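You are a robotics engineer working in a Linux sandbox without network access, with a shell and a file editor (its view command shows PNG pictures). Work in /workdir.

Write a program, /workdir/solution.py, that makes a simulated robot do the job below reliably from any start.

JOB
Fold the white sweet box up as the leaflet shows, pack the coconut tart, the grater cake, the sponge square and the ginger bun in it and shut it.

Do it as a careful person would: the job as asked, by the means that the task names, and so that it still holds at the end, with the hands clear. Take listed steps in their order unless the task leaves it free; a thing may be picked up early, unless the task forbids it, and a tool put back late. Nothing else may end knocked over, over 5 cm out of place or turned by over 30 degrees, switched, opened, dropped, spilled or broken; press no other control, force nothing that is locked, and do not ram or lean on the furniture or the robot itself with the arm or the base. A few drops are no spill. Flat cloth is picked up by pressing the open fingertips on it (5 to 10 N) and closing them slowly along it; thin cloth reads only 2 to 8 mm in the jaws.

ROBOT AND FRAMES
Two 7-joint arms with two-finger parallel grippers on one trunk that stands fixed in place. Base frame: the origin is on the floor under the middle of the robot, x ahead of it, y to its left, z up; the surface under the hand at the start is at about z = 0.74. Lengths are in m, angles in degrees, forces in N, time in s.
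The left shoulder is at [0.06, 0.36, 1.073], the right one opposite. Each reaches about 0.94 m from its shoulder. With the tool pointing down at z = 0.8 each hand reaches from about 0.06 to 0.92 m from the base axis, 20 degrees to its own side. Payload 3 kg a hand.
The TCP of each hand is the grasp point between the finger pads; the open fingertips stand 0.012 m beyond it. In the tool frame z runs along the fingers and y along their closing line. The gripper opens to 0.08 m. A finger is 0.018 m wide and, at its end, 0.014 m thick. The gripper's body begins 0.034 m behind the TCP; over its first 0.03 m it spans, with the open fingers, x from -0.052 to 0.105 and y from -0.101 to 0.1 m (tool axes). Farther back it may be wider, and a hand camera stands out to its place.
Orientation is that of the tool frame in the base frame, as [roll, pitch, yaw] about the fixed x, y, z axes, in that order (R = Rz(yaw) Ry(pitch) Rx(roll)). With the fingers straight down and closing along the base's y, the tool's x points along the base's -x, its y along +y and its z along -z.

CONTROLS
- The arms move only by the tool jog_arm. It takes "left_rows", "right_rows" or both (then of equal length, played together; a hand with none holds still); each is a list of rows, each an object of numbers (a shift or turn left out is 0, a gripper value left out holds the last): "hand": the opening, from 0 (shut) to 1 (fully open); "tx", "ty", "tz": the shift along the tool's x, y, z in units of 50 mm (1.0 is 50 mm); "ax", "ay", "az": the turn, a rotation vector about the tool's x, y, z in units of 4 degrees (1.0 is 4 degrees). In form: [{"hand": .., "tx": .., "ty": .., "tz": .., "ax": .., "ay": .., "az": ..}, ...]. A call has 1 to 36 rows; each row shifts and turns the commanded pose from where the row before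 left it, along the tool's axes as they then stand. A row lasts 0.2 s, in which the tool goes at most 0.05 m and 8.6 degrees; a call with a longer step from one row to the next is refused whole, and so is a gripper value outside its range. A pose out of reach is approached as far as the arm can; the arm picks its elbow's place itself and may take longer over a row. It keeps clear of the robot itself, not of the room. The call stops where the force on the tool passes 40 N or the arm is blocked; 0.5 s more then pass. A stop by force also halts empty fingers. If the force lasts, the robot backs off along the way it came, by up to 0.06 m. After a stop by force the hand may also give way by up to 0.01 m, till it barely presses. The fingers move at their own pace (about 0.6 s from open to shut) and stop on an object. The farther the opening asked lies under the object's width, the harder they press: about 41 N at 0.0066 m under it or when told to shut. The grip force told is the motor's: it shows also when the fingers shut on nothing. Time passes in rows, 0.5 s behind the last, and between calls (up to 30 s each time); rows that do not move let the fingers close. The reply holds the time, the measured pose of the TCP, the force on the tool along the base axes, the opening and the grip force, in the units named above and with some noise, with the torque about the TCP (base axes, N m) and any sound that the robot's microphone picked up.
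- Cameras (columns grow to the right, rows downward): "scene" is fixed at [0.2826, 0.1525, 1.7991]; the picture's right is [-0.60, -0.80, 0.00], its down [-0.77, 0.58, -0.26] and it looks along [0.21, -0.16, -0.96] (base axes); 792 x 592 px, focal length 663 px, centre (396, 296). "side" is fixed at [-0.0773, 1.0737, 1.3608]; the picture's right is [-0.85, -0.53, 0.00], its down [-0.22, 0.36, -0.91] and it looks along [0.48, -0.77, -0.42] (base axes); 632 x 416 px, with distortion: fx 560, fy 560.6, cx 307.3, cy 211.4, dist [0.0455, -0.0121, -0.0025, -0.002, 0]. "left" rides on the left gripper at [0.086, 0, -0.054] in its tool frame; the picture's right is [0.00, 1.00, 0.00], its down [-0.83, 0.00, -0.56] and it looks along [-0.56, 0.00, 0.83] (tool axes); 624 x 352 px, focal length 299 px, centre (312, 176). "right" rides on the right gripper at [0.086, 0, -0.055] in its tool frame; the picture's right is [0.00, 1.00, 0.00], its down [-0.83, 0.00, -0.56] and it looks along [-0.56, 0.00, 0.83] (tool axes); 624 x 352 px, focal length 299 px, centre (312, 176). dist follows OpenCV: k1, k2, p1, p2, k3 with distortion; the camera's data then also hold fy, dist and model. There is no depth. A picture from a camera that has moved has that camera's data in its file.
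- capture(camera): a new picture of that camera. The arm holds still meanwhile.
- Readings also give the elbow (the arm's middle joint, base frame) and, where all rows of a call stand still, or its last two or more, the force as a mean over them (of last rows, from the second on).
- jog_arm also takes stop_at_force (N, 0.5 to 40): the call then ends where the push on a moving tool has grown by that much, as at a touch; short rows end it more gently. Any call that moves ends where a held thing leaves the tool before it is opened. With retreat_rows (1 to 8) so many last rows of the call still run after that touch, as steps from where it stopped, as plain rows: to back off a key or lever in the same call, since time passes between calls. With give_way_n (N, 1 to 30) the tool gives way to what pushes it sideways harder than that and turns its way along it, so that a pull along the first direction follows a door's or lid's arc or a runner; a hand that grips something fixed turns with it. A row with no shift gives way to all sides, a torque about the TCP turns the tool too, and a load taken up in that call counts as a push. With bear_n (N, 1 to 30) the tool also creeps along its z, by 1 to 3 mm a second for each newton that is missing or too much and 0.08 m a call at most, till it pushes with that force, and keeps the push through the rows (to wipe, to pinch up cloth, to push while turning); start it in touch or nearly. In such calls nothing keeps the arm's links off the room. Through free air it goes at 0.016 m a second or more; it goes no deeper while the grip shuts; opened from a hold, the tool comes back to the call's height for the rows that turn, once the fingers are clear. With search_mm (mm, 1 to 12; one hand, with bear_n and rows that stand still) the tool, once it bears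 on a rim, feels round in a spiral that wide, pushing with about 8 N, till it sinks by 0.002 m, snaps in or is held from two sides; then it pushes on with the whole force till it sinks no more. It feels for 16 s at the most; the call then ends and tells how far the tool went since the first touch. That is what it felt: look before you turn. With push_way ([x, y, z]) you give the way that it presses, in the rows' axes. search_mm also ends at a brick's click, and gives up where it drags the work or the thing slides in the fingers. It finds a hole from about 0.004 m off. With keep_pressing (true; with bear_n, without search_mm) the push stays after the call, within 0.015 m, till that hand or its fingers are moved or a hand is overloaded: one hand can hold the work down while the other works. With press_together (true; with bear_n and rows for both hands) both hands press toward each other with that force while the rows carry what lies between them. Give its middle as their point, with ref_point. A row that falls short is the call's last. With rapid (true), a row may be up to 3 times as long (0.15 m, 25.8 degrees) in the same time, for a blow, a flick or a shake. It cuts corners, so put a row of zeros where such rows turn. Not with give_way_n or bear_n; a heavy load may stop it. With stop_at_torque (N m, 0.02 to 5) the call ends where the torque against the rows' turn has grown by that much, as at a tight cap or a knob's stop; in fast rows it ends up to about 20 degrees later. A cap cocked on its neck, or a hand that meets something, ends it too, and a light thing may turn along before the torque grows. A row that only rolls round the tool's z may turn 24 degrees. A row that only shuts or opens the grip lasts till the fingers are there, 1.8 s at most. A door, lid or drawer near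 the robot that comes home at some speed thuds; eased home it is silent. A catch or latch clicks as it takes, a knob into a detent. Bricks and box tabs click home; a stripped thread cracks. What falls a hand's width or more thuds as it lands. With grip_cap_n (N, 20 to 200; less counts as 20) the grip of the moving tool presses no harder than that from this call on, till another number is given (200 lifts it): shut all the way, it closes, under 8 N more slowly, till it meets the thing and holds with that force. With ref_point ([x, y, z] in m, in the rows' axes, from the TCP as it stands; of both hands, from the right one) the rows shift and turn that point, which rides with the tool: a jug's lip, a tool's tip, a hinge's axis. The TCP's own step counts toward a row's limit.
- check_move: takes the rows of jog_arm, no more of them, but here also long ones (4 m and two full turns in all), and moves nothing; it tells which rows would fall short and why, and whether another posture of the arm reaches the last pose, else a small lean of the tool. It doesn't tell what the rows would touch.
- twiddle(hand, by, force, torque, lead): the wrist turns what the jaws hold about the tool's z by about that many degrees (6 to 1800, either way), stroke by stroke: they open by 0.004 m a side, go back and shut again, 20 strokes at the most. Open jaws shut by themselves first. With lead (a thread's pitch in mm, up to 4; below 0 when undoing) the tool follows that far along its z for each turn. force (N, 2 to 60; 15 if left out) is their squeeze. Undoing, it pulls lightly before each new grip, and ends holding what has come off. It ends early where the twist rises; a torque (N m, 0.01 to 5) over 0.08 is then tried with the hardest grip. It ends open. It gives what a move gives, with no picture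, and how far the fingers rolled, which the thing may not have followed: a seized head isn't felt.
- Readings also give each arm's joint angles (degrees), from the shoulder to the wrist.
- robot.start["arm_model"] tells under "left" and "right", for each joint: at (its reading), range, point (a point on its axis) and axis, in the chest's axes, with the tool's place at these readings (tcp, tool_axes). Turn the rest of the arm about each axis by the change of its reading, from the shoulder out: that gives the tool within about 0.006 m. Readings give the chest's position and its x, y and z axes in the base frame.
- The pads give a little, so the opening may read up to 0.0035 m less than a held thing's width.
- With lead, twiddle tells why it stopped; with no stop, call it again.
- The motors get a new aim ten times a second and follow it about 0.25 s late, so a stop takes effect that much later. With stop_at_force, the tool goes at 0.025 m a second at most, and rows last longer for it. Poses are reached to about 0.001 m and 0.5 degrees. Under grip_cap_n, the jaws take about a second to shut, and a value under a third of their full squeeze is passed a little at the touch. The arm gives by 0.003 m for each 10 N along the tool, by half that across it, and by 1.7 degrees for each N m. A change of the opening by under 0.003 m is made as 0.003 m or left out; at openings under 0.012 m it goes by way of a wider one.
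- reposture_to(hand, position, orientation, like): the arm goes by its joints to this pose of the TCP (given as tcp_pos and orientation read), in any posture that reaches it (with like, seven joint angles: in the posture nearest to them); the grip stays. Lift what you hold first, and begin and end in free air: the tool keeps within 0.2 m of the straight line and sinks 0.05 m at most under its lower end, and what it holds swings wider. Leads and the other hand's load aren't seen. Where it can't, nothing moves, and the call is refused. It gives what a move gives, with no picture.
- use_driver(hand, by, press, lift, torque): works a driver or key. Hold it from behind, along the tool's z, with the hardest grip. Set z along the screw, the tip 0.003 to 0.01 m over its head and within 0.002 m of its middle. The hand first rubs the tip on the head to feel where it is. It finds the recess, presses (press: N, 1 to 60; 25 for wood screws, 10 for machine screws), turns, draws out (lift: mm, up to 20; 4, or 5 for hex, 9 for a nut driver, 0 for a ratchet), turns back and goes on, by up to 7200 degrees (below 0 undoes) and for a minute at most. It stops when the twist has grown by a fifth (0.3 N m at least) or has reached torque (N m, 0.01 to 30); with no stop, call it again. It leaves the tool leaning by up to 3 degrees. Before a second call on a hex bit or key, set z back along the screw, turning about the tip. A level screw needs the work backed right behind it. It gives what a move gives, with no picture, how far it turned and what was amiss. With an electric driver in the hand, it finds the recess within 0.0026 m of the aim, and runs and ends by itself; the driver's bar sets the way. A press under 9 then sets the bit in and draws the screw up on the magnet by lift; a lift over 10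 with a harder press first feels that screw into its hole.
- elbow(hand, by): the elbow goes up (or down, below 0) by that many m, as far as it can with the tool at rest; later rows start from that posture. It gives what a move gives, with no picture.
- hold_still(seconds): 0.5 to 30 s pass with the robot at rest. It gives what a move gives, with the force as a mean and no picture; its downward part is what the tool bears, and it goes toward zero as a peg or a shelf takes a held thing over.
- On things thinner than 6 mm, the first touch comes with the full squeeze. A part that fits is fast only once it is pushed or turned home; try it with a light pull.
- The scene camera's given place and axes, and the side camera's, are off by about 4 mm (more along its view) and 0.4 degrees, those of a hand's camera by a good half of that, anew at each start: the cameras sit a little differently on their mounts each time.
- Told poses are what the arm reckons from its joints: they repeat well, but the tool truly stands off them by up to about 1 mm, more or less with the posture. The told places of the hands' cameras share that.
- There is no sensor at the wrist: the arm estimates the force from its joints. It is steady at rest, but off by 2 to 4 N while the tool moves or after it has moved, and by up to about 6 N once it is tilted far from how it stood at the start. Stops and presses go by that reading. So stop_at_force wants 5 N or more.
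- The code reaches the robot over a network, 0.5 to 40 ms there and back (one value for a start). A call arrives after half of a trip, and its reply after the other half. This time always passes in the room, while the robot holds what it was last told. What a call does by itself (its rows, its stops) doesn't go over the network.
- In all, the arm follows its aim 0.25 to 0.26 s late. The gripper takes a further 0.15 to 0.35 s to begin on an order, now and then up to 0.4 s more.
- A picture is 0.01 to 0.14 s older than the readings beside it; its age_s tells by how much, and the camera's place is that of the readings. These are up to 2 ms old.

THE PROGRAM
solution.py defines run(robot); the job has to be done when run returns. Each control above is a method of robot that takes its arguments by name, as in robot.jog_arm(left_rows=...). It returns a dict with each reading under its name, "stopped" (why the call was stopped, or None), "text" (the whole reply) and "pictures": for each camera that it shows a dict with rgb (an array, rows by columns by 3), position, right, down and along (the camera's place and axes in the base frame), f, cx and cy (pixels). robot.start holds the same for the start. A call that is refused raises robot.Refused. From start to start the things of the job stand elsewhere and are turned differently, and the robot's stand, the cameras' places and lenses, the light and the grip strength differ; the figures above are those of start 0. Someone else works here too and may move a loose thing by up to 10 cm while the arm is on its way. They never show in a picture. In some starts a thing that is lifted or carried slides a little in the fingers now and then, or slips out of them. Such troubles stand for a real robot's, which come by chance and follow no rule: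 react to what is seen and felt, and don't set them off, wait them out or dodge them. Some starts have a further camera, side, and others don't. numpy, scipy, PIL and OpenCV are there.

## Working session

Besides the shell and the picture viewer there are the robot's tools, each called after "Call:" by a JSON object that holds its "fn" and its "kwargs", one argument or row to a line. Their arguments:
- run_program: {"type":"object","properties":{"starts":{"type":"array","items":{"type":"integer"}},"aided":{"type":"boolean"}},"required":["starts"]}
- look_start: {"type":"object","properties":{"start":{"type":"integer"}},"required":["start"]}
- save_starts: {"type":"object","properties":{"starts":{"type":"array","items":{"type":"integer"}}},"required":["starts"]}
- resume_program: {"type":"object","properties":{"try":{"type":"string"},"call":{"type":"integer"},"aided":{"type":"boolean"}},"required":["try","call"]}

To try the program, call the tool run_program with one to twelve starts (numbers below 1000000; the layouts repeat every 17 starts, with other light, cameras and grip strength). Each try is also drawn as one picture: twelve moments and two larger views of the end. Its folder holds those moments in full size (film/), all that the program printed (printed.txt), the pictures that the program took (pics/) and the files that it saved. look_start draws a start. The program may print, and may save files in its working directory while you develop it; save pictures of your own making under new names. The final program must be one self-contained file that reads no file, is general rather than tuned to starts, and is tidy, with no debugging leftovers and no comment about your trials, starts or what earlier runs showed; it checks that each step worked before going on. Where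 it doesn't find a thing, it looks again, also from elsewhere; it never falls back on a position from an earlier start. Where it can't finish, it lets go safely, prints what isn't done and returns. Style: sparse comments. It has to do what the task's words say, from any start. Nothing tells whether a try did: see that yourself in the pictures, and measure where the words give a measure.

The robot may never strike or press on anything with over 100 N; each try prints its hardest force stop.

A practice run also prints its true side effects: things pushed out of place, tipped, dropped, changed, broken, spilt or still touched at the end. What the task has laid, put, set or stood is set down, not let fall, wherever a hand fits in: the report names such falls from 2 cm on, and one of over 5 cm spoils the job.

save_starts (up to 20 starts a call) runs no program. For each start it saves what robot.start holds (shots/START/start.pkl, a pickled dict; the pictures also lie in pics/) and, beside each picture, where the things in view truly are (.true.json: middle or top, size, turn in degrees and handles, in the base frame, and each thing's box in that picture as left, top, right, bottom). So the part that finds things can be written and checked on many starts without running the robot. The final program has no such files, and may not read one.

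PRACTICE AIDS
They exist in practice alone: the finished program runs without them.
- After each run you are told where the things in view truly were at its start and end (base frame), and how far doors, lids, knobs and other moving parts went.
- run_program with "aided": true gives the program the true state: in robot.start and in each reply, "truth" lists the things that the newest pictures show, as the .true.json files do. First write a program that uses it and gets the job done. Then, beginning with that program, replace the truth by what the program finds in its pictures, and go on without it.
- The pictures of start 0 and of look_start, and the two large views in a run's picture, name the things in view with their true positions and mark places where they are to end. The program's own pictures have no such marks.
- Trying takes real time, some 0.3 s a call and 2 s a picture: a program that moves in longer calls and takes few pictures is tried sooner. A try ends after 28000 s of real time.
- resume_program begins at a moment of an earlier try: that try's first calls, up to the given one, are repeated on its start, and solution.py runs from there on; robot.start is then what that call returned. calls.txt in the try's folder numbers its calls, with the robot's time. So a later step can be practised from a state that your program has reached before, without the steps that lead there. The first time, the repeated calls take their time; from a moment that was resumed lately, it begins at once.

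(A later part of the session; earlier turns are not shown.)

View /tmp/m.png

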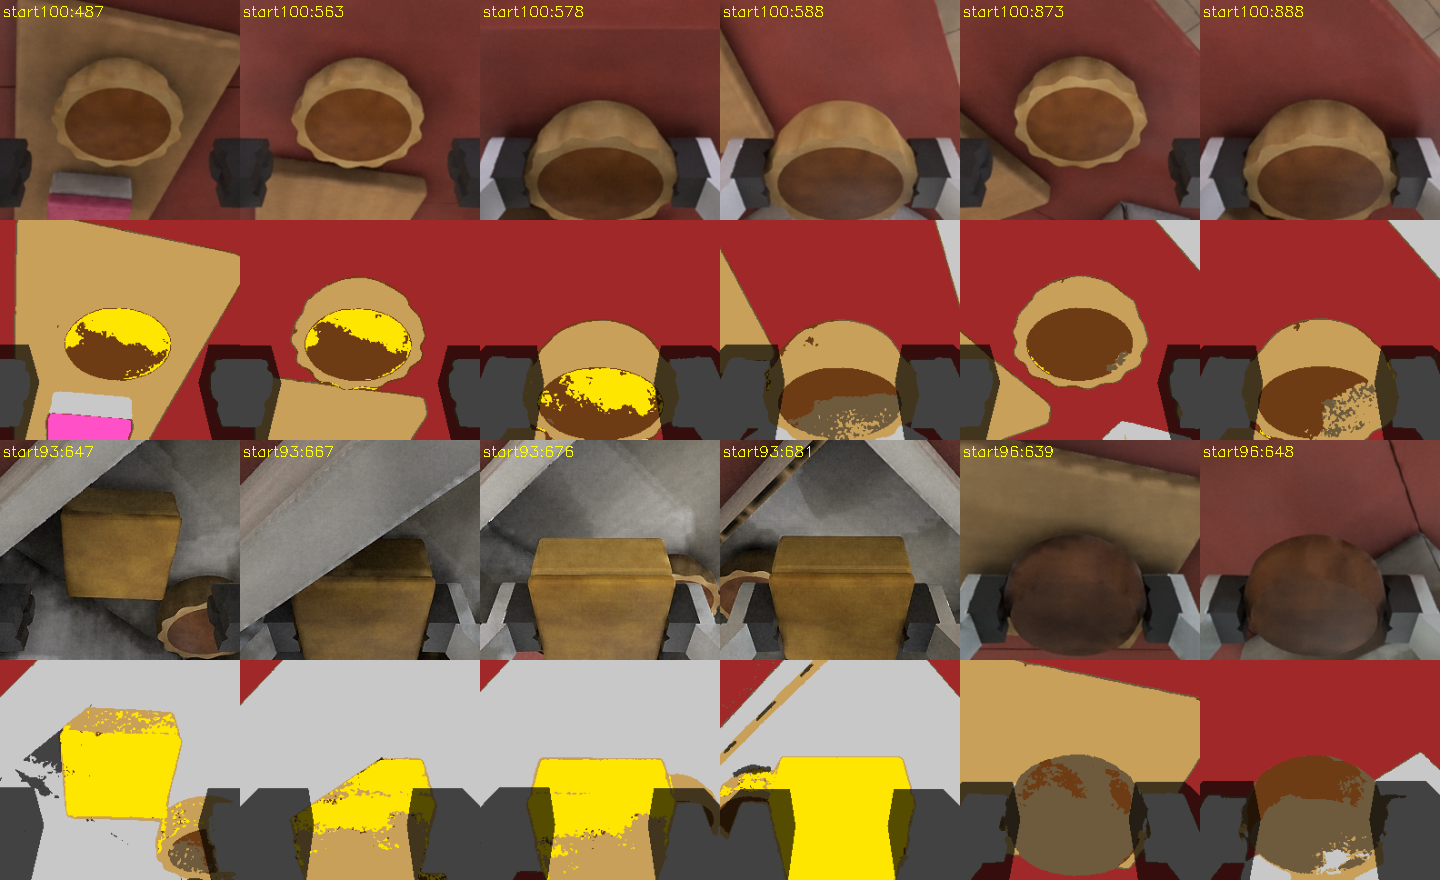

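```bash
cd /workdir && ls && wc -l src/*.py && cat mk.sh && cat src/c_sight.py
```

```text
dev
drop.sh
fall.sh
fl.sh
inj2.txt
inj3.txt
lg.sh
log.txt
mk.sh
pics
res.sh
runs
shots
solution.py
src
src_v1
src_v2
src_v3
src_v4
src_v5
src_v6
start0
sum.sh
tl.sh
world.pkl
x.sh
xa.sh
   475 src/a_core.py
    84 src/b_box.py
   498 src/c_sight.py
    38 src/cal.py
    46 src/cal2.py
    51 src/chain.py
     6 src/cr.py
  1231 src/d_steps.py
    85 src/dbg.py
     4 src/e_run.py
     6 src/ed.py
     8 src/ends.py
    21 src/es.py
    26 src/et.py
    11 src/inj.py
    49 src/off.py
    15 src/plan_pic.py
    37 src/sim.py
    10 src/sv.py
    17 src/t_all.py
    34 src/t_drop.py
     9 src/t_survey.py
    19 src/t_x.py
    26 src/t_x_grip.py
    20 src/vf.py
    14 src/vl.py
    16 src/vs.py
  2856 total
#!/bin/sh
cd /workdir/src
if [ "$1" = final ]; then cat a_core.py b_box.py c_sight.py d_steps.py e_run.py | grep -v '#D$' | grep -v '^ *self\.st(' ; else cat a_core.py b_box.py c_sight.py d_steps.py dbg.py $1.py; fi > ../solution.py


# ---------------------------------------------------------------- seeing

# log(red / green) and log(green / blue), less those of the table as the same camera sees it
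HUES = {'table': (0, 0), 'card': (-0.59, -0.08), 'wood': (-0.36, 0.24), 'brown': (-0.16, 0.33),
        'pink': (0.11, -0.37), 'yellow': (-0.34, 0.73), 'dull brown': (-0.21, 0.17)}
LENS = V(86, 0, -54)
SLOPE = 26.8
HALO = 0.95


def grid(*axes):
    return np.stack(np.meshgrid(*axes, indexing='ij'), -1).reshape(-1, len(axes)).astype(float)


def prism(outline, low, high):
    return np.array([(*p, z) for p in outline for z in (low, high)], float)


def block_corners(block, margin=0):
    centre, axes, half = block
    return centre + (grid(*[(-1, 1)] * 3) * (half + margin)) @ axes.T


def disc(r):
    return [(r * cosd(a), r * sind(a)) for a in range(0, 360, 15)]


def oblong(a, b):
    return grid((-a / 2, a / 2), (-b / 2, b / 2))


# name: (the part of it that has its colours, these, openings to try on it, its place in the box)
BROWN = ('brown', 'dull brown')
SWEETS = {'coconut tart': (prism(disc(20.5), 19, 19), BROWN, (55, 48.6, 45.5), (34, 36)),
          'grater cake': (prism(oblong(43, 43), 17, 20), ['pink'], (50, 43.8, 40), (-34, 36)),
          'sponge square': (prism(oblong(45.5, 45.5), 0, 19), ['yellow'], (51, 44.9, 41.8), (34, -32)),
          'ginger bun': (np.vstack([prism(disc(25.5), 0, 12), prism(disc(21), 20, 20)]), BROWN,
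                         (55, 48.6, 45.5), (-34, -32))}
PASTRY = ('yellow', 'wood')


def patches(square, *profile):
    """A body's surface about its middle: for each band of colour, points and normals as long as their areas."""
    ring = np.array(disc(1))
    ring = ring / np.abs(ring).max(1, keepdims=True) if square else ring
    bands = []
    for (r0, z0, _), (r1, z1, colours) in zip(((0, 0, None), *profile), profile):
        steps = np.linspace((r0, z0 - 10), (r1, z1 - 10), int(np.hypot(r1 - r0, z1 - z0) / 7) + 2)
        P = np.array([np.c_[r * ring, np.full(len(ring), z)] for r, z in steps])
        Q = np.roll(P, -1, 1)
        bands.append((colours, ((P[:-1] + P[1:] + Q[:-1] + Q[1:]) / 4).reshape(-1, 3),
                      np.cross(Q[1:] - P[:-1], P[1:] - Q[:-1]).reshape(-1, 3) / 2))
    return bands


# round or square, and the radius, height and colours of each band from the foot to the top
PROFILES = {'coconut tart': (False, (19.5, 0, PASTRY), (25.5, 20, PASTRY), (20.5, 20, PASTRY), (0, 19, BROWN)),
            'grater cake': (True, (22, 0, ['card']), (22, 12, ['card']), (22, 20, ['pink']), (0, 20, ['pink'])),
            'sponge square': (True, (23, 0, ['yellow']), (23, 20, ['yellow']), (0, 20, ['yellow'])),
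            'ginger bun': (False, (25, 0, BROWN), (26, 11, BROWN), (20, 18.5, BROWN), (0, 20, BROWN))}


def stature(name, tilt):
    """How high the middle of a tilted sweet is over what it rests on."""
    return np.max([r * np.abs(sind(tilt)) - (z - 10) * cosd(tilt) for r, z, _ in PROFILES[name][1:]], 0)


class View:
    """A picture whose pixels are sorted by hue.

    fix holds the camera's shift and turn and its arm's joint offsets, casts the table's hue in its pictures so far."""

    def __init__(self, camera, picture, fix, screws, casts):
        self.camera, self.fix, self.screws = camera, fix, screws
        self.eye = 1000 * V(*picture['position'])
        self.axes = np.array([picture[k] for k in ('right', 'down', 'along')], float).T
        self.f, self.centre = picture['f'], V(picture['cx'], picture['cy']) - 0.5
        rgb = cv2.GaussianBlur(np.float32(picture['rgb']), (0, 0), 0.8) + 3
        hue = np.log(rgb[..., :2] / rgb[..., 1:])
        red = (hue[..., 0] > 0.48) & (np.abs(hue[..., 1] - 0.12) < 0.15)
        if red.mean() > 0.02:
            casts.append(np.median(hue[red], 0))
        cast = np.median(casts, 0)
        self.kind = np.argmin([((hue - np.float32(cast + h)) ** 2).sum(-1) for h in HUES.values()], 0)
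        self.tint = np.float32(rgb[..., 0] - rgb[..., 1] * np.exp(cast[0] + HUES['card'][0]))
        self.clear, self.over = rgb[..., 0] > 30, None

    def project(self, P, fix=None):
        """Pixels and depths of points."""
        fix = self.fix if fix is None else fix
        twist = fix[..., 6:] @ self.screws
        d = (P - np.cross(twist[..., :3], P) - twist[..., 3:] - self.eye) @ self.axes - fix[..., :3]
        d = d - np.cross(np.radians(fix[..., 3:6]), d)
        depth = np.maximum(d[..., 2], 10)
        return np.clip(self.centre + self.f * d[..., :2] / depth[..., None], -9e3, 9e3), depth

    def cover(self, solids):
        """The pixels that some convex solids cover."""
        mask = np.zeros(self.kind.shape, np.uint8)
        for P in solids:
            pixels, depth = self.project(P)
            if depth.min() <= 10:
                chords = P + (P[:, None] - P) * np.linspace(0, 1, 12)[:, None, None, None]
                pixels, depth = self.project(chords.reshape(-1, 3))
            if depth.max() > 10:
                cv2.fillConvexPoly(mask, cv2.convexHull(np.int32(16 * pixels[depth > 10])), 1, shift=4)
        return mask > 0

    def hide(self, centres, radii):
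        """Blank out what some balls cover."""
        rows, columns = self.kind.shape
        pixels = grid(np.arange(1.5, rows, 4), np.arange(1.5, columns, 4))[:, ::-1]
        rays = np.c_[pixels - self.centre, np.full(len(pixels), self.f)] @ self.axes.T
        rays /= np.linalg.norm(rays, axis=1, keepdims=True)
        d = centres - self.eye
        hit = (rays @ d.T > np.sqrt(np.maximum((d * d).sum(1) - radii ** 2, 0))).any(1)
        self.clear &= cv2.resize(np.uint8(hit).reshape(len(np.arange(1.5, rows, 4)), -1), (columns, rows)) == 0

    def votes(self, *kinds):
        """1 where one of these kinds shows, -1 where another does, 0 where nothing can be seen."""
        return np.float32(np.where(np.isin(self.kind, [list(HUES).index(k) for k in kinds]), 1, -1) * self.clear)

    def areas(self, scale):
        """Each pixel's area: above 0 for card over the table, below 0 for bare table away from the card's cut edges."""
        card, table = self.votes('card') > 0, cv2.erode(np.uint8(self.votes('table') > 0), np.ones((5, 5)))
        bare = table * (cv2.distanceTransform(np.uint8(~card), cv2.DIST_L2, 3) > 3 * scale)
        return (np.float32(self.over & card) - bare) / scale ** 2

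    @staticmethod
    def read(image, pixels, smooth=False):
        flat = np.float32(pixels).reshape(-1, pixels.shape[-2], 2)
        values = cv2.remap(np.float32(image), flat, None, cv2.INTER_LINEAR if smooth else cv2.INTER_NEAREST)
        return values.reshape(pixels.shape[:-1])

    def outline(self, points, solids):
        """The rim points on the silhouette: their pixels, outward normals, pixels to the mm and noise in mm.

        Where the card's brown cut face shows, the edge is seen in the middle of that."""
        pixels, depth = self.project(points)
        p, ahead, mate, middle = pixels.transpose(1, 0, 2)
        scale = self.f / depth[:, 0]
        run = np.linalg.norm(ahead - p, axis=1)
        normal = (ahead - p)[:, ::-1] * (1, -1) / (run[:, None] + 1e-9)
        normal *= np.sign(((p - middle) * normal).sum(1))[:, None]
        probe = p[:, None] + normal[:, None] * V(-3, 2, 3.5, 5)[:, None]
        thick = ((p - mate) * normal).sum(1)
        keep = ((thick >= 0) & (run > 0.5 * scale) & (depth[:, 0] > 40)
                & self.read(self.clear, probe).all(1) & ~self.read(self.cover(solids), probe[:, 1:]).any(1))
        out = np.cross(points[:, 1] - points[:, 0], points[:, 2] - points[:, 0])
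        cut = thick * (((points[:, 0] - points[:, 3]) * out).sum(1) * ((self.eye - points[:, 0]) * out).sum(1) > 0)
        p = p - normal * np.minimum(cut / 2, 1.6)[:, None]
        noise = np.hypot(0.7, np.maximum(0.5, 0.35 * cut) / scale)
        return np.flatnonzero(keep), p[keep], normal[keep], scale[keep], noise[keep]

    def belied(self, p, normal, scale):
        """Where the table shows inside a supposed edge, or card on the table outside it."""
        probe = p[:, None] + normal[:, None] * (np.outer(scale, (-4, 3)) + (-1, 2))[..., None]
        return ((self.read(self.kind, probe) == [list(HUES).index(k) for k in ('table', 'card')])
                * self.read(self.over, probe)).any(1)

    def edges(self, p, normal, reach):
        """How far along each normal the card gives way to a coloured ground; nan where it doesn't."""
        steps = np.arange(-26, 26.1, 0.5)
        line = p[:, None] + normal[:, None] * steps[:, None]
        tint = self.read(self.tint, line, True)
        rise, inner, at_ = tint[:, 6:] - tint[:, :-6], tint[:, :-6], steps[3:-3]
        clear = self.read(self.clear, line)
        good = (np.abs(at_) <= reach[:, None] + 1) & (inner < rise) & (clear[:, 6:] * clear[:, :-6] > 0)
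        k = np.argmax(rise * good * (1 - 0.3 * np.abs(at_) / reach[:, None]), 1).clip(4, len(at_) - 5)
        near = k[:, None] + np.arange(-4, 5)
        top = np.take_along_axis(rise, near, 1)
        weight = np.maximum(top - 0.7 * top.max(1, keepdims=True), 0) + 1e-9
        found = (top[:, 4] > 12) & good[np.arange(len(k)), k]
        return np.where(found, (at_[near] * weight).sum(1) / weight.sum(1) - HALO, np.nan)


def ballot(views, *kinds):
    return [view.votes(*kinds) for view in views]


class Eyes(Arms):
    """Keeps track of the box, of its crease angles and of what stands round it."""

    def __init__(self, robot):
        super().__init__(robot)
        self.angles = dict.fromkeys(CREASES, 0.0)
        self.doubt = dict.fromkeys(CREASES, 0.3)
        self.top, self.sweets, self.laden, self.holder = None, {}, None, None
        self.casts = {camera: [V(0.63, 0.11)] for camera in CAMERAS}
        self.trust = block_diag(*map(self.first_trust, CAMERAS))

    def first_trust(self, camera):
        """The inverse covariance of a camera's fix: an arm's joints may be off, but its tool is not, much."""
        mount = (4 if camera == 'scene' else 2.5) * V(1, 1, 1.5, 0.1, 0.1, 0.1)
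        trust = np.diag(np.r_[mount, np.full(7, 0.25)] ** -2)
        if camera in HANDS:
            w, v = np.split(screws(camera, self.joints(camera)), 2, 1)
            shift = (np.cross(w, self.aim[camera][0]) + v) / 0.8
            trust[6:, 6:] += shift @ shift.T
        return trust

    def view(self, camera, with_load=False):
        view = View(camera, self.call('capture', camera=camera)['pictures'][camera], self.fix[camera],
                    screws(camera, self.joints(camera)) if camera in HANDS else np.zeros((7, 6)), self.casts[camera])
        for hand in HANDS:
            if hand != camera:
                view.hide(balls(hand, self.joints(hand))[:-8], BALL_R[:-8] + 8)
            p, R = self.true(hand, self.measured(hand))
            finger = np.vstack([grid((-11, 11), (-2, 16), [14]), grid((-15, 15), (-2, 32), [-30])])
            parts = [(finger + (0, self.width(hand) / 2, 0)) * (1, s, 1) for s in (1, -1)]
            parts += [prism(disc(34), -5, 26)] * (hand == self.laden and not with_load)
            view.clear &= ~view.cover([p + P @ R.T for P in parts])
        return view

    def views(self, *cameras):
        return self.blind([self.view(camera) for camera in cameras])

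    def blind(self, views):
        """Mark the table in the pictures and blank out the leaflet: it and the floor look like the card."""
        x, low, high = self.top
        for view in views:
            view.over = view.cover([grid((x + 8, 1100), (low + 10, high - 10), [self.table])])
            if 'leaflet' in self.things:
                view.clear &= ~view.cover([block_corners(self.things['leaflet'], (0, 12, 6))])
        return views

    def solids(self, angles):
        return [self.origin + P @ self.axes.T for P in corners(angles).values()]

    def search(self, views, votes, inside, outside, *ranges):
        """Where, within ranges of x, y and yaw, a pattern of points fits the pictures best, and how well."""
        points = np.vstack([inside, outside])
        weight = np.r_[np.full(len(inside), 0.5 / len(inside)), np.full(len(outside), -0.5 / len(outside))]
        axes = [np.arange(low, high + 1, step) for (low, high), step in zip(ranges, (15, 15, 7))]
        for steps in [(4, 4, 2)] * 6 + [(1, 1, 0.5), None]:
            places = grid(axes[0], axes[1], [self.table])[:, None]
            scores = np.array([sum(view.read(vote, view.project(places + points @ Rz(yaw).T)[0]) @ weight
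                                   for view, vote in zip(views, votes)) for yaw in axes[2]])
            i, j = np.nonzero(scores > scores.max() - 1e-6)
            best = np.c_[places[j, 0, :2], axes[2][i]]
            best = best[np.argmin(np.linalg.norm(best - best.mean(0), axis=1))]
            axes = steps and [b + step * np.arange(-3, 4) for b, step in zip(best, steps)]
        return best, scores.max()

    def search_box(self, views, *ranges):
        parts = corners(self.angles).values()
        inside = np.vstack([P.mean(0) + (P[:len(P) // 2] - P.mean(0)) * k for P in parts for k in (0.35, 0.75)])
        plan = np.zeros((400, 400), np.uint8)
        for P in parts:
            cv2.fillConvexPoly(plan, cv2.convexHull(np.int32(P[:, :2] / 2 + 200)), 1)
        ring = cv2.findContours(cv2.dilate(plan, np.ones((13, 13))), cv2.RETR_EXTERNAL, cv2.CHAIN_APPROX_NONE)[0][0]
        ring = 2.0 * (ring[::10, 0] - 200)
        self.spot = self.search(views, ballot(views, 'card'), inside, np.c_[ring, np.zeros(len(ring))], *ranges)[0]

    def scan(self, views, name):
        """Set a crease to the angle at which the box covers most card and least table."""
        middle = self.origin + self.axes @ corners(self.angles)[name].mean(0)
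        votes = [view.areas(view.f / np.linalg.norm(middle - view.eye)) for view in views]
        usual = self.angles[name]
        self.angles[name] = max([usual, *range(0, 113, 7)], key=lambda a: -8 * abs(a - usual) + sum(
            vote[view.cover(solids)].sum() for solids in [self.solids({**self.angles, name: a})]
            for view, vote in zip(views, votes)))

    def rim(self, states):
        """The rim points in the base frame for each row of x, y, yaw and crease angles."""
        angles = dict(zip(CREASES, states[:, 3:].T))
        T = hinge(np.zeros(3), Rz(states[:, 2]))
        T[:, :2, 3], T[:, 2, 3] = states[:, :2], self.table
        return np.stack([T @ folded(name, angles) for name in PANELS], 1)[..., :3, :]

    def fit(self, views, loose=(), slack=20.0):
        """Fit the box's silhouette to the edges in the pictures; gives the share of it that was found."""
        n = 3 + len(CREASES)
        state = prior = np.r_[self.spot, list(self.angles.values()), np.ravel(list(self.fix.values()))]
        sigma = np.r_[slack, slack, 0.4 * slack, [15 if c in loose else self.doubt[c] for c in CREASES]]
        root = block_diag(np.diag(1 / sigma), cholesky(self.trust))
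        for reach in (10, 7, 5, 3, 2, 2):
            states = state + np.vstack([0 * state, 0.01 * np.eye(len(state))])
            self.adjust(state[n:])
            T = self.rim(states[:, :n])
            points = np.einsum('nij,nkj->nki', T[0, RIM_PANEL], RIM)
            solids = [P @ M[:, :3].T + M[:, 3] for P, M in zip(SLABS.values(), T[0])]
            A, b, hits, faults = [root], [root @ (prior - state)], 0, 0
            for view in views:
                index, p, normal, scale, noise = view.outline(points, solids)
                if not len(index):
                    continue
                miss = view.edges(p, normal, np.clip(reach * scale, 2, 22)) / scale
                hit = np.abs(miss) < 2.5 * noise
                hits, faults = hits + hit.sum(), faults + (view.belied(p, normal, scale) & ~hit).sum()
                k = n + 13 * CAMERAS.index(view.camera)
                moves = view.project(np.einsum('snij,nj->sni', T[:, RIM_PANEL[index]], RIM[index, 0]),
                                     states[:, None, k:k + 13])[0]
                J = ((moves[1:] - moves[0]) * normal).sum(-1).T / 0.01 / scale[:, None]
                weight = np.nan_to_num(1 / (2 * noise) / np.hypot(1, miss / np.maximum(0.4 * reach, noise)))
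                A.append(J * weight[:, None])
                b.append(np.nan_to_num(miss) * weight)
            A = np.vstack(A)
            spread = np.linalg.inv(A.T @ A)
            state = state + spread @ A.T @ np.concatenate(b)
        self.spot, self.angles = state[:3], dict(zip(CREASES, np.maximum(state[3:n], LEAST)))
        self.spread = dict(zip(('x', 'y', 'yaw', *CREASES), np.sqrt(np.diag(spread))))
        self.lesson = state[n:], np.linalg.inv(spread[n:, n:])
        self.adjust(prior[n:])
        return hits / (hits + faults + 5)

    def refit(self, views, loose, slack):
        for name in loose:
            self.scan(views, name)
        return self.fit(views, loose, slack)

    def adjust(self, fixes):
        for camera, fix in zip(CAMERAS, fixes.reshape(3, -1)):
            self.fix[camera][:] = fix

    def learn(self, weight):
        """Take over, with some weight, what the last fit tells of the cameras and the arms."""
        (fixes, trust), old = self.lesson, np.ravel(list(self.fix.values()))
        self.trust += weight * (trust - self.trust)
        self.adjust(old + np.linalg.solve(self.trust, weight * trust @ (fixes - old)))

    def look(self, *cameras, loose=(), views=None):
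        """Measure the box, and anew the loose creases; gives how far it is from where it was thought to be."""
        views = views or self.views(*cameras)
        spot, angles = self.spot.copy(), dict(self.angles)
        for attempt in range(3):
            slack = 1.2 if self.holder and not attempt else 20
            self.spot, self.angles = spot.copy(), dict(angles)
            if attempt == 2:
                self.search_box(views, *[(x - d, x + d) for x, d in zip(spot, (135, 135, 49))])
            share = self.refit(views, loose, slack) if attempt else self.fit(views, loose, slack)
            if not attempt and share > 0.7 and loose:
                first, usual = share, (self.spot, dict(self.angles))
                share = self.refit(views, loose, slack)
                if share < first - 0.02:
                    self.spot, self.angles = usual
                    share = self.fit(views, loose, slack)
            if share > 0.7:
                self.doubt = {c: min(8 if c in loose else d, 1 + self.spread[c]) for c, d in self.doubt.items()}
                self.learn(0.3 * (share > 0.85))
                self.note_box()
                return np.linalg.norm((self.spot - spot) * (1, 1, 2))
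        self.spot, self.angles = spot, angles
        raise Trouble('the box does not look as it should')

    def expect(self, name, angle, doubt=3.0):
        self.angles[name], self.doubt[name] = angle, doubt
        self.note_box()

    def note_box(self):
        parts = corners(self.angles)
        for name, names in (('lid', LID), ('tray', set(PANELS) - set(LID))):
            P = np.vstack([parts[k] for k in names])
            low, high = P.min(0), P.max(0) + (0, 0, 15)
            self.things[name] = self.origin + self.axes @ (low + high) / 2, self.axes, (high - low) / 2

    def find_leaflet(self, views):
        up = V(sind(SLOPE), 0, cosd(SLOPE))
        inside = grid([0], np.linspace(-195, 195, 14), [0])[:, None] + np.outer((12, 35, 90, 150), up)
        ends = grid([0], (-226, 226), [0])[:, None] + np.outer(np.linspace(0, 150, 10), up)
        outside = np.vstack([grid([-12], np.linspace(-200, 200, 30), [0]), ends.reshape(-1, 3)])
        (x, y, yaw), score = self.search(views, ballot(views, 'card'), inside.reshape(-1, 3), outside,
                                         (self.top[0] + 250, 1050), (-250, 600), (-35, 35))
        if score > 0.4:
            axes = Rz(yaw) @ Ry(SLOPE)
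            self.things['leaflet'] = V(x, y, self.table) + axes @ (20, 0, 150), axes, V(20, 210, 150)
        return score > 0.4

    def find_board(self, views):
        inside = grid((-38, 0, 38), np.linspace(-154, 154, 14), [12])
        outside = np.vstack([grid((-60, 60), np.linspace(-150, 150, 14), [3]),
                             grid((-30, 0, 30), (-195, -175, 175, 195), [3])])
        (x, y, yaw), score = self.search(views, ballot(views, 'wood', 'pink', 'yellow', *BROWN), inside, outside,
                                         (self.top[0] + 40, 900), (-500, 250), (0, 180))
        if score > 0.4:
            self.things['board'] = V(x, y, self.table + 6), Rz(yaw), V(47.5, 162.5, 6)
        return score > 0.4

    def find_top(self, views):
        """Note the table's near edge and its two ends; much of the top may be covered, and its legs show beside it."""
        def votes(x, y):
            P = grid(x, y, [self.table]).reshape(len(x), len(y), 3)
            return np.array([view.read(view.votes('table'), view.project(P)[0]) for view in views])

        x, y = np.arange(150, 650, 4), np.arange(-800, 1100, 10)
        rows = np.maximum(votes(x, np.arange(-400, 700, 10)), -0.2).sum((0, 2))
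        edge = x[np.argmin(np.cumsum(rows))] + 2.0
        bare = y[(votes(edge + np.arange(30, 300, 15), y) > 0).any(0).mean(0) > 0.5]
        if not len(bare):
            raise Trouble('the table was not found')
        self.top = edge, bare.min(), bare.max()

    def in_box(self, point):
        u, v, _ = np.abs(self.axes.T @ (V(*point[:2], self.table) - self.origin))
        return u < 66 and v < 66

    def ground(self, x, y):
        """The height of what a sweet stands on there."""
        on_board = 'board' in self.things and block_gap(V(x, y, self.table + 6), [self.things['board']]) < 0
        return self.table + (3 if self.in_box((x, y)) else 12 if on_board else 0)

    def find_sweet(self, views, name, around=None):
        """Look for a sweet all over the table, or round a point; notes where it stands and how it is turned."""
        ranges = [(c - 30, c + 30) for c in around[:2]] if around is not None else [(self.top[0], 950), (-600, 600)]
        shape, colours = SWEETS[name][:2]
        inside, outside = prism(disc(13)[::3] + disc(6)[::6], 26, 26)[::2], prism(disc(40)[::2], 26, 26)[::2]
        votes = ballot(views, *colours)

        def masks(spot, size=1.0):
            solid = V(*spot[:2], self.ground(*spot[:2])) + shape * (size, size, 1) @ Rz(spot[2]).T
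            return [view.cover([solid]) for view in views]

        def tally(spot, size):
            covered = np.concatenate([vote[mask] for vote, mask in zip(votes, masks(spot, size))])
            return V((covered > 0).sum(), (covered < 0).sum())

        def lead(spot):
            return tally(spot, 1.0) @ (1, -1)

        for _ in range(3):
            spot, score = self.search(views, votes, inside, outside, *ranges, (0, 0))
            if score < 0.55:
                break
            for step in (4, 2, 1, 0.5):
                spot = max((V(*spot[:2], spot[2] + a) for a in np.arange(-4, 5) * 2.5 * step), key=lead)
                for _ in range(4):
                    spot = max((spot + step * V(*d, 0) for d in ((0, 0), (1, 0), (-1, 0), (0, 1), (0, -1))), key=lead)
            own, wide = tally(spot, 1.0), tally(spot, 1.3)
            fill, spill = own[0] / (own.sum() + 1), (wide - own)[0] / ((wide - own).sum() + 1)
            log('  find', name, spot, round(score, 2), round(fill, 2), round(spill, 2))  #D
            if colours is not BROWN or fill > 0.78 and spill < 0.35:
                point, turn = V(*spot[:2], self.ground(*spot[:2])), spot[2] * (colours is not BROWN)
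                self.sweets[name], self.things[name] = (point, turn), (point + (0, 0, 10), Rz(turn), V(23, 23, 10))
                return True
            votes = [np.where(mask, -1, vote) for vote, mask in zip(votes, masks(spot, 1.5))]
        return False

    def seat(self, hand, name):
        """How deep a held sweet seems to sit in the jaws; a change of that shows a slide."""
        view, (p, R) = self.view(hand, True), self.true(hand, self.measured(hand))
        shape, vote = SWEETS[name][0] * (1, 1, -1), view.votes(*SWEETS[name][1])
        return max(range(3, 40), key=lambda z: vote[view.cover([p + (shape + (0, 0, z)) @ R.T])].sum())

    def likeness(self, views, name, least):
        """A function that rates rows of x, y, lift, facing and tilt of a sweet by the area that looks as it should."""
        others = [block_corners(block) for other, block in self.things.items() if other in SWEETS and other != name]
        board = [block_corners(block, 4) for other, block in self.things.items() if other == 'board']
        terms = []
        for view in views:
            box = (view.votes('card') > 0) & view.cover(self.solids(self.angles))
            wood, taken = (view.votes('wood') > 0) & view.cover(board), view.cover(others)
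            for colours, points, normals in patches(*PROFILES[name]):
                vote = np.where(box, -0.3 * ('card' not in colours), view.votes(*colours))
                vote = np.where(wood, -0.3, np.where(taken | ~view.over, np.minimum(vote, 0) / 3, vote))
                terms.append((view, cv2.GaussianBlur(np.float32(np.maximum(vote, least)), (0, 0), 2), points, normals))

        def rate(rows):
            total, R = 0, np.swapaxes(Rz(rows[:, 3]) @ Ry(rows[:, 4]), -1, -2)
            middles = np.c_[rows[:, :2], self.table + rows[:, 2] + stature(name, rows[:, 4])]
            for view, vote, points, normals in terms:
                P = middles[:, None] + points @ R
                ray = view.eye - P
                area = np.maximum((normals @ R * ray).sum(-1), 0) / np.linalg.norm(ray, axis=-1)
                total = total + (area * view.read(vote, view.project(P)[0], True)).sum(1)
            return total / len(views)

        return rate

    def glimpse(self, views, name):
        """Roughly where on the table a sweet is that may lie any way, or None."""
        x, y = np.arange(self.top[0], 950, 16), np.arange(-600, 600, 16)
        rows = np.vstack([grid(x, y, [3], [0], (0, 180)), grid(x, y, [0], (0, 90, 180, 270), [90])])
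        rates = self.likeness(views, name, 0)(rows)
        log('  glimpse', name, rows[rates.argmax()], round(rates.max()))  #D
        return V(*rows[rates.argmax(), :2], self.table) if rates.max() > 100 else None

    def find_lie(self, views, name, around):
        """Fit a sweet that may lie any way; gives its middle, the way that its top faces, and its tilt.

        Where the pictures leave it open, it lies low and upright, or has tipped away from the box's wall."""
        rate, dice = self.likeness(views, name, -1), np.random.default_rng(0)
        dx, dy, _ = (around - self.origin) * (-1 if self.in_box(around) else 1)
        away = np.degrees(np.arctan2(dy, dx))
        rows = grid(around[:1], around[1:2], [3], np.arange(0, 360, 60), np.arange(0, 181, 45))
        for size in np.geomspace(10, 0.4, 22):
            tries = np.r_[rows[None], rows + dice.normal(size=(14, *rows.shape)) * size * (1, 1, 0.7, 3, 3)]
            tries[..., 2], tries[..., 4] = tries[..., 2].clip(0, 35), tries[..., 4].clip(0, 180)
            _, _, lift, facing, tilt = np.moveaxis(tries, -1, 0)
            rates = rate(tries.reshape(-1, 5)).reshape(len(tries), -1)
            rates += 20 * cosd(facing - away) * sind(tilt) - 3 * lift - 0.15 * tilt
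            rows = tries[rates.argmax(0), np.arange(len(rows))]
        x, y, lift, facing, tilt = rows[rates.max(0).argmax()]
        log('  lie', name, V(x, y, lift, facing, tilt), round(rates.max()), [round(rates.max(0)[np.abs(rows[:, 4] - a) < 45].max(initial=0)) for a in (0, 90, 180)])  #D
        if rates.max() < 150:
            raise Trouble(f'the {name} was not found')
        return V(x, y, self.table + lift + stature(name, tilt)), facing, tilt
```

```bash
cd /workdir && grep -n "def \|^class " src/d_steps.py && sed -n '/def free_spots\|def bare_spots/,$p' src/d_steps.py | head -420
```

```text
6:def gaze(point, yaw, distance, lean=0.0):
11:def foot(u, v, z, R, width=0):
20:def raised(pose, z=LOW_CARRY):
24:def from_above(*poses, height=70):
28:def hold_ways(places, yaws, leans, width=70, z=3):
34:class Crease:
37:    def __init__(self, u, v, yaw, length, roll=0):
40:    def pose(self, out, up, lean, across=0.0, depth=12.0):
46:    def pad(self, a, squeeze):
50:    def bite(self, a, lean, depth):
56:    def pinch(self, a, depth=11):
59:    def lay(self, a, lean, push, width, r):
67:def side(s, roll, v=0):
71:def front_end(roll):
75:def front_wall(roll, v, z, across=0.0, lean=0.0):
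79:def flap(roll):
83:def wing(s, roll):
87:def stroke_ways():
91:def flip_ways(s):
96:def tilted(crease, a):
101:def tilt_ways():
105:def overfold_pose(s, yaw, a):
111:def overfold_ways(s, start=75):
119:def ear_pose(s, e, roll, a, upright=86, lift=0):
126:def ear_ways(s, e, a=-5, side_angle=86):
132:def end_pose(roll, front, top, inner, depth):
142:def front_ways():
154:def roll_pose(roll, front, bend):
161:def hook_pose(roll, v, z, width, lean):
166:def roll_ways(front=35, bend=51):
171:def gather_ways():
177:def tipped(pose, a, lift=0.0):
182:def tray_ways(tip=30):
191:def flap_pose(roll, back, lid, bend, tip=0, out=0):
197:def flap_ways(back=-3, lid=0, bend=0, tip=30):
202:def wing_ways(s):
206:def behind(total, tip=0):
215:def raise_ways(start, tip, top):
220:def rim_ways():
224:def cheek(s, back, lid, u, lean):
234:def cheek_ways(s, back=43, lid=17):
239:def lid_press(lid, yaw):
243:def press_ways(lid=67):
247:def place_ways():
266:class Hands(Eyes):
269:    def peek(self, hands, point, yaws, distance=330, leans=(0, 20, -12)):
277:    def arrive(self, plan):
290:    def begin(self, ways):
295:    def pair(self, stage):
298:    def hold_down(self, stage, width=70, depth=8):
309:    def seize(self, hand, pose, thickness=2, opening=32, back=35):
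318:    def feel(self, hand, thickness=2, slant=2.5):
322:    def let_go(self, hand, height=70):
335:    def withdraw(self):
342:    def all_round(self):
351:    def check(self, name, low, high, *cameras, loose=(), views=None):
357:    def drag(self, hand, crease, top, push):
367:    def stroke(self, hand, crease, top, push=3.2):
388:    def flip(self, hand, crease, a):
403:    def swing(self, hand, crease, a, b, depth=11):
406:    def bend(self, hand, crease, a, top, depth=11):
418:    def clearance(self, spot, overhang=15):
427:    def room(self, spot, stages):
441:    def slide_path(self, spot):
451:    def along(self, pose, spot):
455:    def make_room(self, best, *stages):
457:        def fine(spot, stages, margin):
475:    def carry(self, spot):
500:    def nudge(self):
538:class Job(Hands):
539:    def __init__(self, robot):
544:    def once(self, step, *args):
551:    def overlook(self, hand, x, y, distance):
555:    def survey(self):
586:    def lift_far_side(self):
599:    def fold_side(self, s):
609:    def lift_near_side(self):
633:    def fold_back_corners(self):
642:    def overfold_side(self, s):
667:    def fold_ear(self, s, e):
673:        def turn(a, b):
686:    def fold_front(self):
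708:    def bend_strip(self, hand, roll):
725:    def raise_front(self):
740:    def lead(self, hand, roll, start, bent, end):
748:    def ease(self, hand, pose, width=None):
759:    def roll_front(self, front, bend):
771:    def gather_front(self):
782:    def lock_front(self, hand, roll):
814:    def fold_lid_parts(self):
832:    def tip(self, a, b):
835:    def fold_flap(self):
869:    def fold_wing(self, s):
889:    def raise_lid(self, top):
915:    def bend_lid(self):
929:    def grasps(self, name):
939:    def pack_way(self, name, grasp, lean, place):
951:    def pack_ways(self, name):
959:    def bare_spots(self, point):
966:    def hand_gap(self, *poses):
974:    def righting_ways(self, name, middle, facing, tilt):
992:    def set_right(self, name, middle, facing, tilt):
1010:    def seek(self, name):
1028:    def locate(self, name):
1044:    def forget(self, name):
1048:    def stays(self, hand, name, was, limit):
1054:    def pack(self, name):
1074:    def transfer(self, hand, name, grasp, lifted, gate, hop, over, place):
1117:    def squeeze(self, hand):
1121:    def take(self, hand, name):
1132:    def keep(self, hand, name):
1138:    def fold_lid_in(self):
1152:        def both(stages, **pace):
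1176:    def shut_lid(self):
1189:    def steps(self):
1200:    def recover(self):
1207:    def attempt(self, label, step, *args):
1223:    def work(self):
    def bare_spots(self, point):
        """Places on the table with nothing near them, the nearest to a point first."""
        P = grid(np.arange(-300, 301, 25), np.arange(-350, 51, 25), [0])
        W, (x, low, high) = self.origin + P @ self.axes.T, self.top
        P = P[(block_gap(W, self.blocks()) > 52) & (W[:, 0] > x + 50) & (W[:, 1] > low + 50) & (W[:, 1] < high - 50)]
        return P[np.argsort(np.linalg.norm(P - point, axis=1))]

    def hand_gap(self, *poses):
        """How far the open hand keeps, at some poses, from the table, the box's panels and other things."""
        panels = [(*self.world(riding(name, self.angles, ((P.min(0) + P.max(0)) / 2, np.eye(3)))), np.ptp(P, axis=0) / 2)
                  for name, P in SLABS.items()]
        P = np.array([p + HAND[:, :3] @ R.T for p, R in map(self.world, poses)])
        gaps = np.minimum(block_gap(P, panels + self.blocks(but=('tray', 'lid'))), P[..., 2] - self.table)
        return (gaps - HAND[:, 3]).min()

    def righting_ways(self, name, middle, facing, tilt):
        """Ways to take a fallen sweet by its sides, turn it back as far as the hand can lean, and put it down."""
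        ways, spots = [], self.bare_spots(middle)[:60:4]
        turns = [88] if tilt > 130 else np.unique(np.minimum(tilt, (50, 70)))
        for yaw in facing + np.arange(0, 360, 360 if 15 < tilt < 165 else 90):
            for roll, lean in grid(ROLLS, (40, 27, 0, -20)):
                grasp = at(middle, (0, 0, 8), tool(yaw, lean, roll))
                entry, lifted = at(grasp[0], (0, 0, 60), grasp[1]), raised(grasp, 100)
                gap = self.hand_gap(*between(entry, grasp, 6), lifted)
                for turn, swing in grid(turns, (0, 90, -90, 180)) if gap > -3 else ():
                    R, z = tool(yaw + swing, lean - turn, roll), stature(name, tilt - turn) + 2 + 5 * (turn > 70)
                    for end in (at(spot + (0, 0, z), (0, 0, 8), R) for spot in spots):
                        if self.hand_gap(end, *between(lifted, raised(end, 100), 6)) > 2:
                            merit = min(gap, 3) - max(tilt - turn, 25) / 10 - abs(swing) / 200
                            ways.append((merit, [raised(entry, 130), entry, grasp, lifted, raised(end, 100), end]))
                            break
        return dict(enumerate(way for _, way in sorted(ways, key=lambda rated: -rated[0])[:40]))

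    def set_right(self, name, middle, facing, tilt):
        ways = self.righting_ways(name, self.local((middle, np.eye(3)))[0], facing - self.spot[2], tilt)
        plan = self.choose(ways, near=('board', *SWEETS))
        hand, (_, entry, grasp, lifted, over, end) = self.start(plan), plan.poses
        self.grip(hand, 64)
        self.go(hand, entry, grasp, step=10)
        try:
            self.take(hand, name)
            self.go(hand, lifted, over, moved(end, dz=12), step=18)
            self.go(hand, end, step=3)
            self.st('righted', hand)  #D
            log(self.n, 'held', self.seat_truth(hand, name))  #D
        finally:
            self.grip(hand, 70)
            p, R = self.pose(hand)
            self.go(hand, at(p, (0, 0, 45), R), step=10)
            self.shift(hand, dz=70)

    def seek(self, name):
        """Roughly where a sweet is, seen from ever more places; the board and the others may have been moved too."""
        self.park_both()
        views = self.views(*CAMERAS)
        self.look(views=views)
        self.find_board(views)
        for other in set(self.sweets) - self.packed:
            self.find_sweet(views, other)
        for hand, y in (('right', -200), ('left', 200), ('right', 100)):
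            if self.find_sweet(views[-3:], name):
                break
            self.overlook(hand, 600, y, 450)
            views += self.views(hand)
        point = self.sweets[name][0] if name in self.sweets else self.glimpse(views, name)
        if point is None:
            raise Trouble(f'the {name} was not found')
        return point

    def locate(self, name):
        """Find a sweet that has gone astray, look at it from three sides and lay it flat if it is not."""
        for _ in range(5):
            self.forget(name)
            point, views = self.seek(name), []
            self.forget(name)
            for yaws in ((-60, -90), (0, 20), (70, 100)):
                with suppress(Trouble):
                    views += self.views(self.peek(HANDS, self.local((point, np.eye(3)))[0] + (0, 0, 15), yaws, 230))
            middle, facing, tilt = self.find_lie(views + self.views('scene'), name, point)
            log(self.n, 'lie', self.lie_error(name, middle, tilt))  #D
            if tilt < 12 and middle[2] - self.ground(*middle[:2]) < 17 and self.find_sweet(views, name, middle):
                return
            self.set_right(name, middle, facing, tilt)
        raise Trouble(f'the {name} does not lie flat')

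    def forget(self, name):
        self.sweets.pop(name, None)
        self.things.pop(name, None)

    def stays(self, hand, name, was, limit):
        """Look whether a sweet is still where it was."""
        self.forget(name)
        found = self.find_sweet(self.views(hand), name, was)
        return found and np.linalg.norm((self.sweets[name][0] - was)[:2]) < limit

    def pack(self, name):
        """Look at a sweet from above and again from close by, then take it; two like looks from above also do."""
        before = np.inf
        for _ in range(9):
            if name not in self.sweets:
                self.locate(name)
            plan = self.choose(self.pack_ways(name), near=('board', *SWEETS))
            hand = self.start(plan)
            self.grip(hand, 68)
            if self.stays(hand, name, self.sweets[name][0], 12):
                log(self.n, 'sweet', self.sweet_error(name))  #D
                point, (above, *way) = self.sweets[name][0], self.pack_way(name, *plan.key)
                self.go(hand, above, moved(way[0], dz=26), step=18)
                if not self.stays(hand, name, point, 6) and np.linalg.norm(point - before) > 4:
                    self.go(hand, above)
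                elif self.transfer(hand, name, *way):
                    return self.packed.add(name)
                before = point
        raise Trouble(f'the {name} does not stay put')

    def transfer(self, hand, name, grasp, lifted, gate, hop, over, place):
        """Take a sweet to its place; True if it is there.

        One that slides in the jaws is set down beside the box, to be taken anew; on other trouble it is put back."""
        self.go(hand, grasp, step=12)
        self.forget(name)
        home, self.laden, sunk = self.world(grasp), hand, 0
        try:
            self.take(hand, name)
            seat = self.seat(hand, name)
            self.go(hand, lifted, step=15)
            self.go(hand, gate, step=30)
            self.keep(hand, name)
            if self.look(*CAMERAS) > 20:
                raise Trouble('the box has been moved')
            sunk, spots = max(self.seat(hand, name) - seat, 0), self.bare_spots(gate[0])
            log(self.n, 'seat', name, seat, sunk, self.seat_truth(hand, name))  #D
            if sunk > 5 and len(spots) and not self.in_box(home[0]):
                place = spots[0] + (0, 0, 15), gate[1]
                hop, over = gate, raised(place)
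            self.go(hand, gate, hop, over, raised(over), step=22)
            self.keep(hand, name)
            sunk = max(self.seat(hand, name) - seat - 2, 0)
            log(self.n, 'seat', name, sunk, self.seat_truth(hand, name))  #D
            self.go(hand, moved(place, dz=sunk + 8), step=18)
            self.go(hand, moved(place, dz=sunk + 0.5), step=3)
            self.st('placed', hand)  #D
        except Trouble:
            if self.squeeze(hand) > 0.3:
                home = moved(self.local(home), dz=sunk)
                self.go(hand, raised(self.pose(hand), HIGH_CARRY), raised(home, HIGH_CARRY), home, step=15)
            raise
        finally:
            self.laden = None
            self.grip(hand, self.width(hand) + 14)
            self.go(hand, raised(self.pose(hand), 110), step=20)
        self.look(*CAMERAS)
        point = self.world(place)[0]
        if not self.stays(hand, name, point, 12):
            self.forget(name)
        name in self.sweets and log(self.n, 'sweet', self.sweet_error(name))  #D
        return name in self.sweets and self.in_box(point)

    def squeeze(self, hand):
        """The grip's force, as a mean of some readings."""
        return np.mean([self.call('hold_still', seconds=0.5)[hand + '_grip_force'] for _ in range(3)])

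    def take(self, hand, name):
        """Close the jaws bit by bit till they hold the sweet too lightly to dent it."""
        for width in SWEETS[name][2]:
            self.grip(hand, width)
            self.wait(0.7)
            force = self.squeeze(hand)
            log(self.n, 'take', width, self.width(hand), force)  #D
            if force > 0.5 and width < 50:
                break
        self.keep(hand, name)

    def keep(self, hand, name):
        force = self.squeeze(hand)
        log(self.n, 'keep', self.width(hand), force)  #D
        if force < 0.3:
            raise Trouble(f'the {name} is not between the jaws')

    def fold_lid_in(self):
        """Both hands press the wings in and take the lid down till the wings are inside the walls."""
        self.worked = ['back', 'lid', *WINGS]
        self.make_room(SHUT_SPOT, 'shut')
        self.park_both()
        self.peek(HANDS, (0, 130, 70), (20, -20, 50), 380)
        self.look(*CAMERAS, loose=['back', 'lid'])
        back, lid = self.angles['back'], self.angles['lid']
        plans = self.choose_pair('right', cheek_ways(-1, back, lid), cheek_ways(1, back, lid), together=True)
        self.start(plans[0])
        self.start(plans[1], True)
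        if self.look(*CAMERAS) > 20:
            raise Trouble('the box has been moved')

        def both(stages, **pace):
            ways = {plan.hand: [cheek(s, *stage, plan.key) for stage in stages] for s, plan in zip((-1, 1), plans)}
            self.move(ways, **pace)

        back, lid = self.angles['back'], self.angles['lid']
        both([(back, lid, 115)], widths=dict.fromkeys(HANDS, 0), step=15)
        both([(back, lid, 96)], step=10)
        both([(back, lid, 77.5)], step=3)
        self.st('squeezed', *HANDS)  #D
        for stage in LID_PATH:
            if sum(stage) > back + lid + 8:
                both([(*stage, 77.5)], step=8)
                self.st('path', *HANDS)  #D
        self.wait(6)
        self.st('set', *HANDS)  #D
        both([(*LID_PATH[-1], 100)], step=5)
        self.move({hand: [moved(self.pose(hand), dz=70)] for hand in HANDS})
        for name, a in (('back', 90), ('lid', 72), ('far wing', 88), ('near wing', 88)):
            self.expect(name, a, 5)
        self.look(*CAMERAS, loose=WINGS)
        if min(self.angles[name] for name in WINGS) < 76:
            raise Trouble('a wing is outside its wall')
        self.check('lid', 52, 180, loose=['back'], views=self.all_round())

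    def shut_lid(self):
        self.worked, lid = ['lid'], min(self.angles['lid'], 85)
        hand, yaw = self.begin(press_ways(lid))
        self.grip(hand, 0)
        self.go(hand, moved(lid_press(lid, yaw), dz=12), step=20)
        self.go(hand, *[lid_press(a, yaw) for a in span(lid - 4, 91.5, 4)], step=3)
        self.wait(4)
        self.st('pressed', hand)  #D
        self.shift(hand, dz=80)
        self.expect('lid', 90)
        self.expect('flap', 92)
        self.check('lid', 84, 180, self.peek(HANDS, (0, -30, 40), (20, 40, 0, -20, 160), 240, (-25, -15)), 'scene')

    def steps(self):
        return {'finding the blank': [self.survey],
                **{f'folding the {name} side': [self.fold_side, s] for s, name in SIDES.items()},
                'folding the back ears': [self.fold_back_corners],
                'rolling the front wall over': [self.fold_front],
                'folding the back wall, the flap and the wings': [self.fold_lid_parts],
                'bending the lid': [self.bend_lid],
                **{f'packing the {name}': [self.pack, name] for name in SWEETS},
                'tucking the wings in': [self.fold_lid_in],
                'shutting the lid': [self.shut_lid]}

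    def recover(self):
        """Let go, and find out how things stand now."""
        if self.done:
            self.look(views=self.all_round(), loose=self.worked)
        else:
            self.withdraw()

    def attempt(self, label, step, *args):
        """Try a step till it is done, or till it has failed some times at the same point."""
        failures = []
        while failures.count(len(self.done)) < TRIES:
            try:
                if failures:
                    self.recover()
                self.once(step, *args)
                return True
            except Trouble as trouble:
                print(f'While {label}: {trouble}')
                log(self.n, 'TROUBLE', trouble)  #D
                self.st('halt', *HANDS)  #D
                failures.append(len(self.done))
        return False

    def work(self):
        steps = self.steps()
        for label, step in list(steps.items()):
            if not self.attempt(label, *step):
                break
            del steps[label]
        with suppress(Trouble):
            self.withdraw()
        print('Not done: ' + '; '.join(steps) if steps else 'Done.')
```

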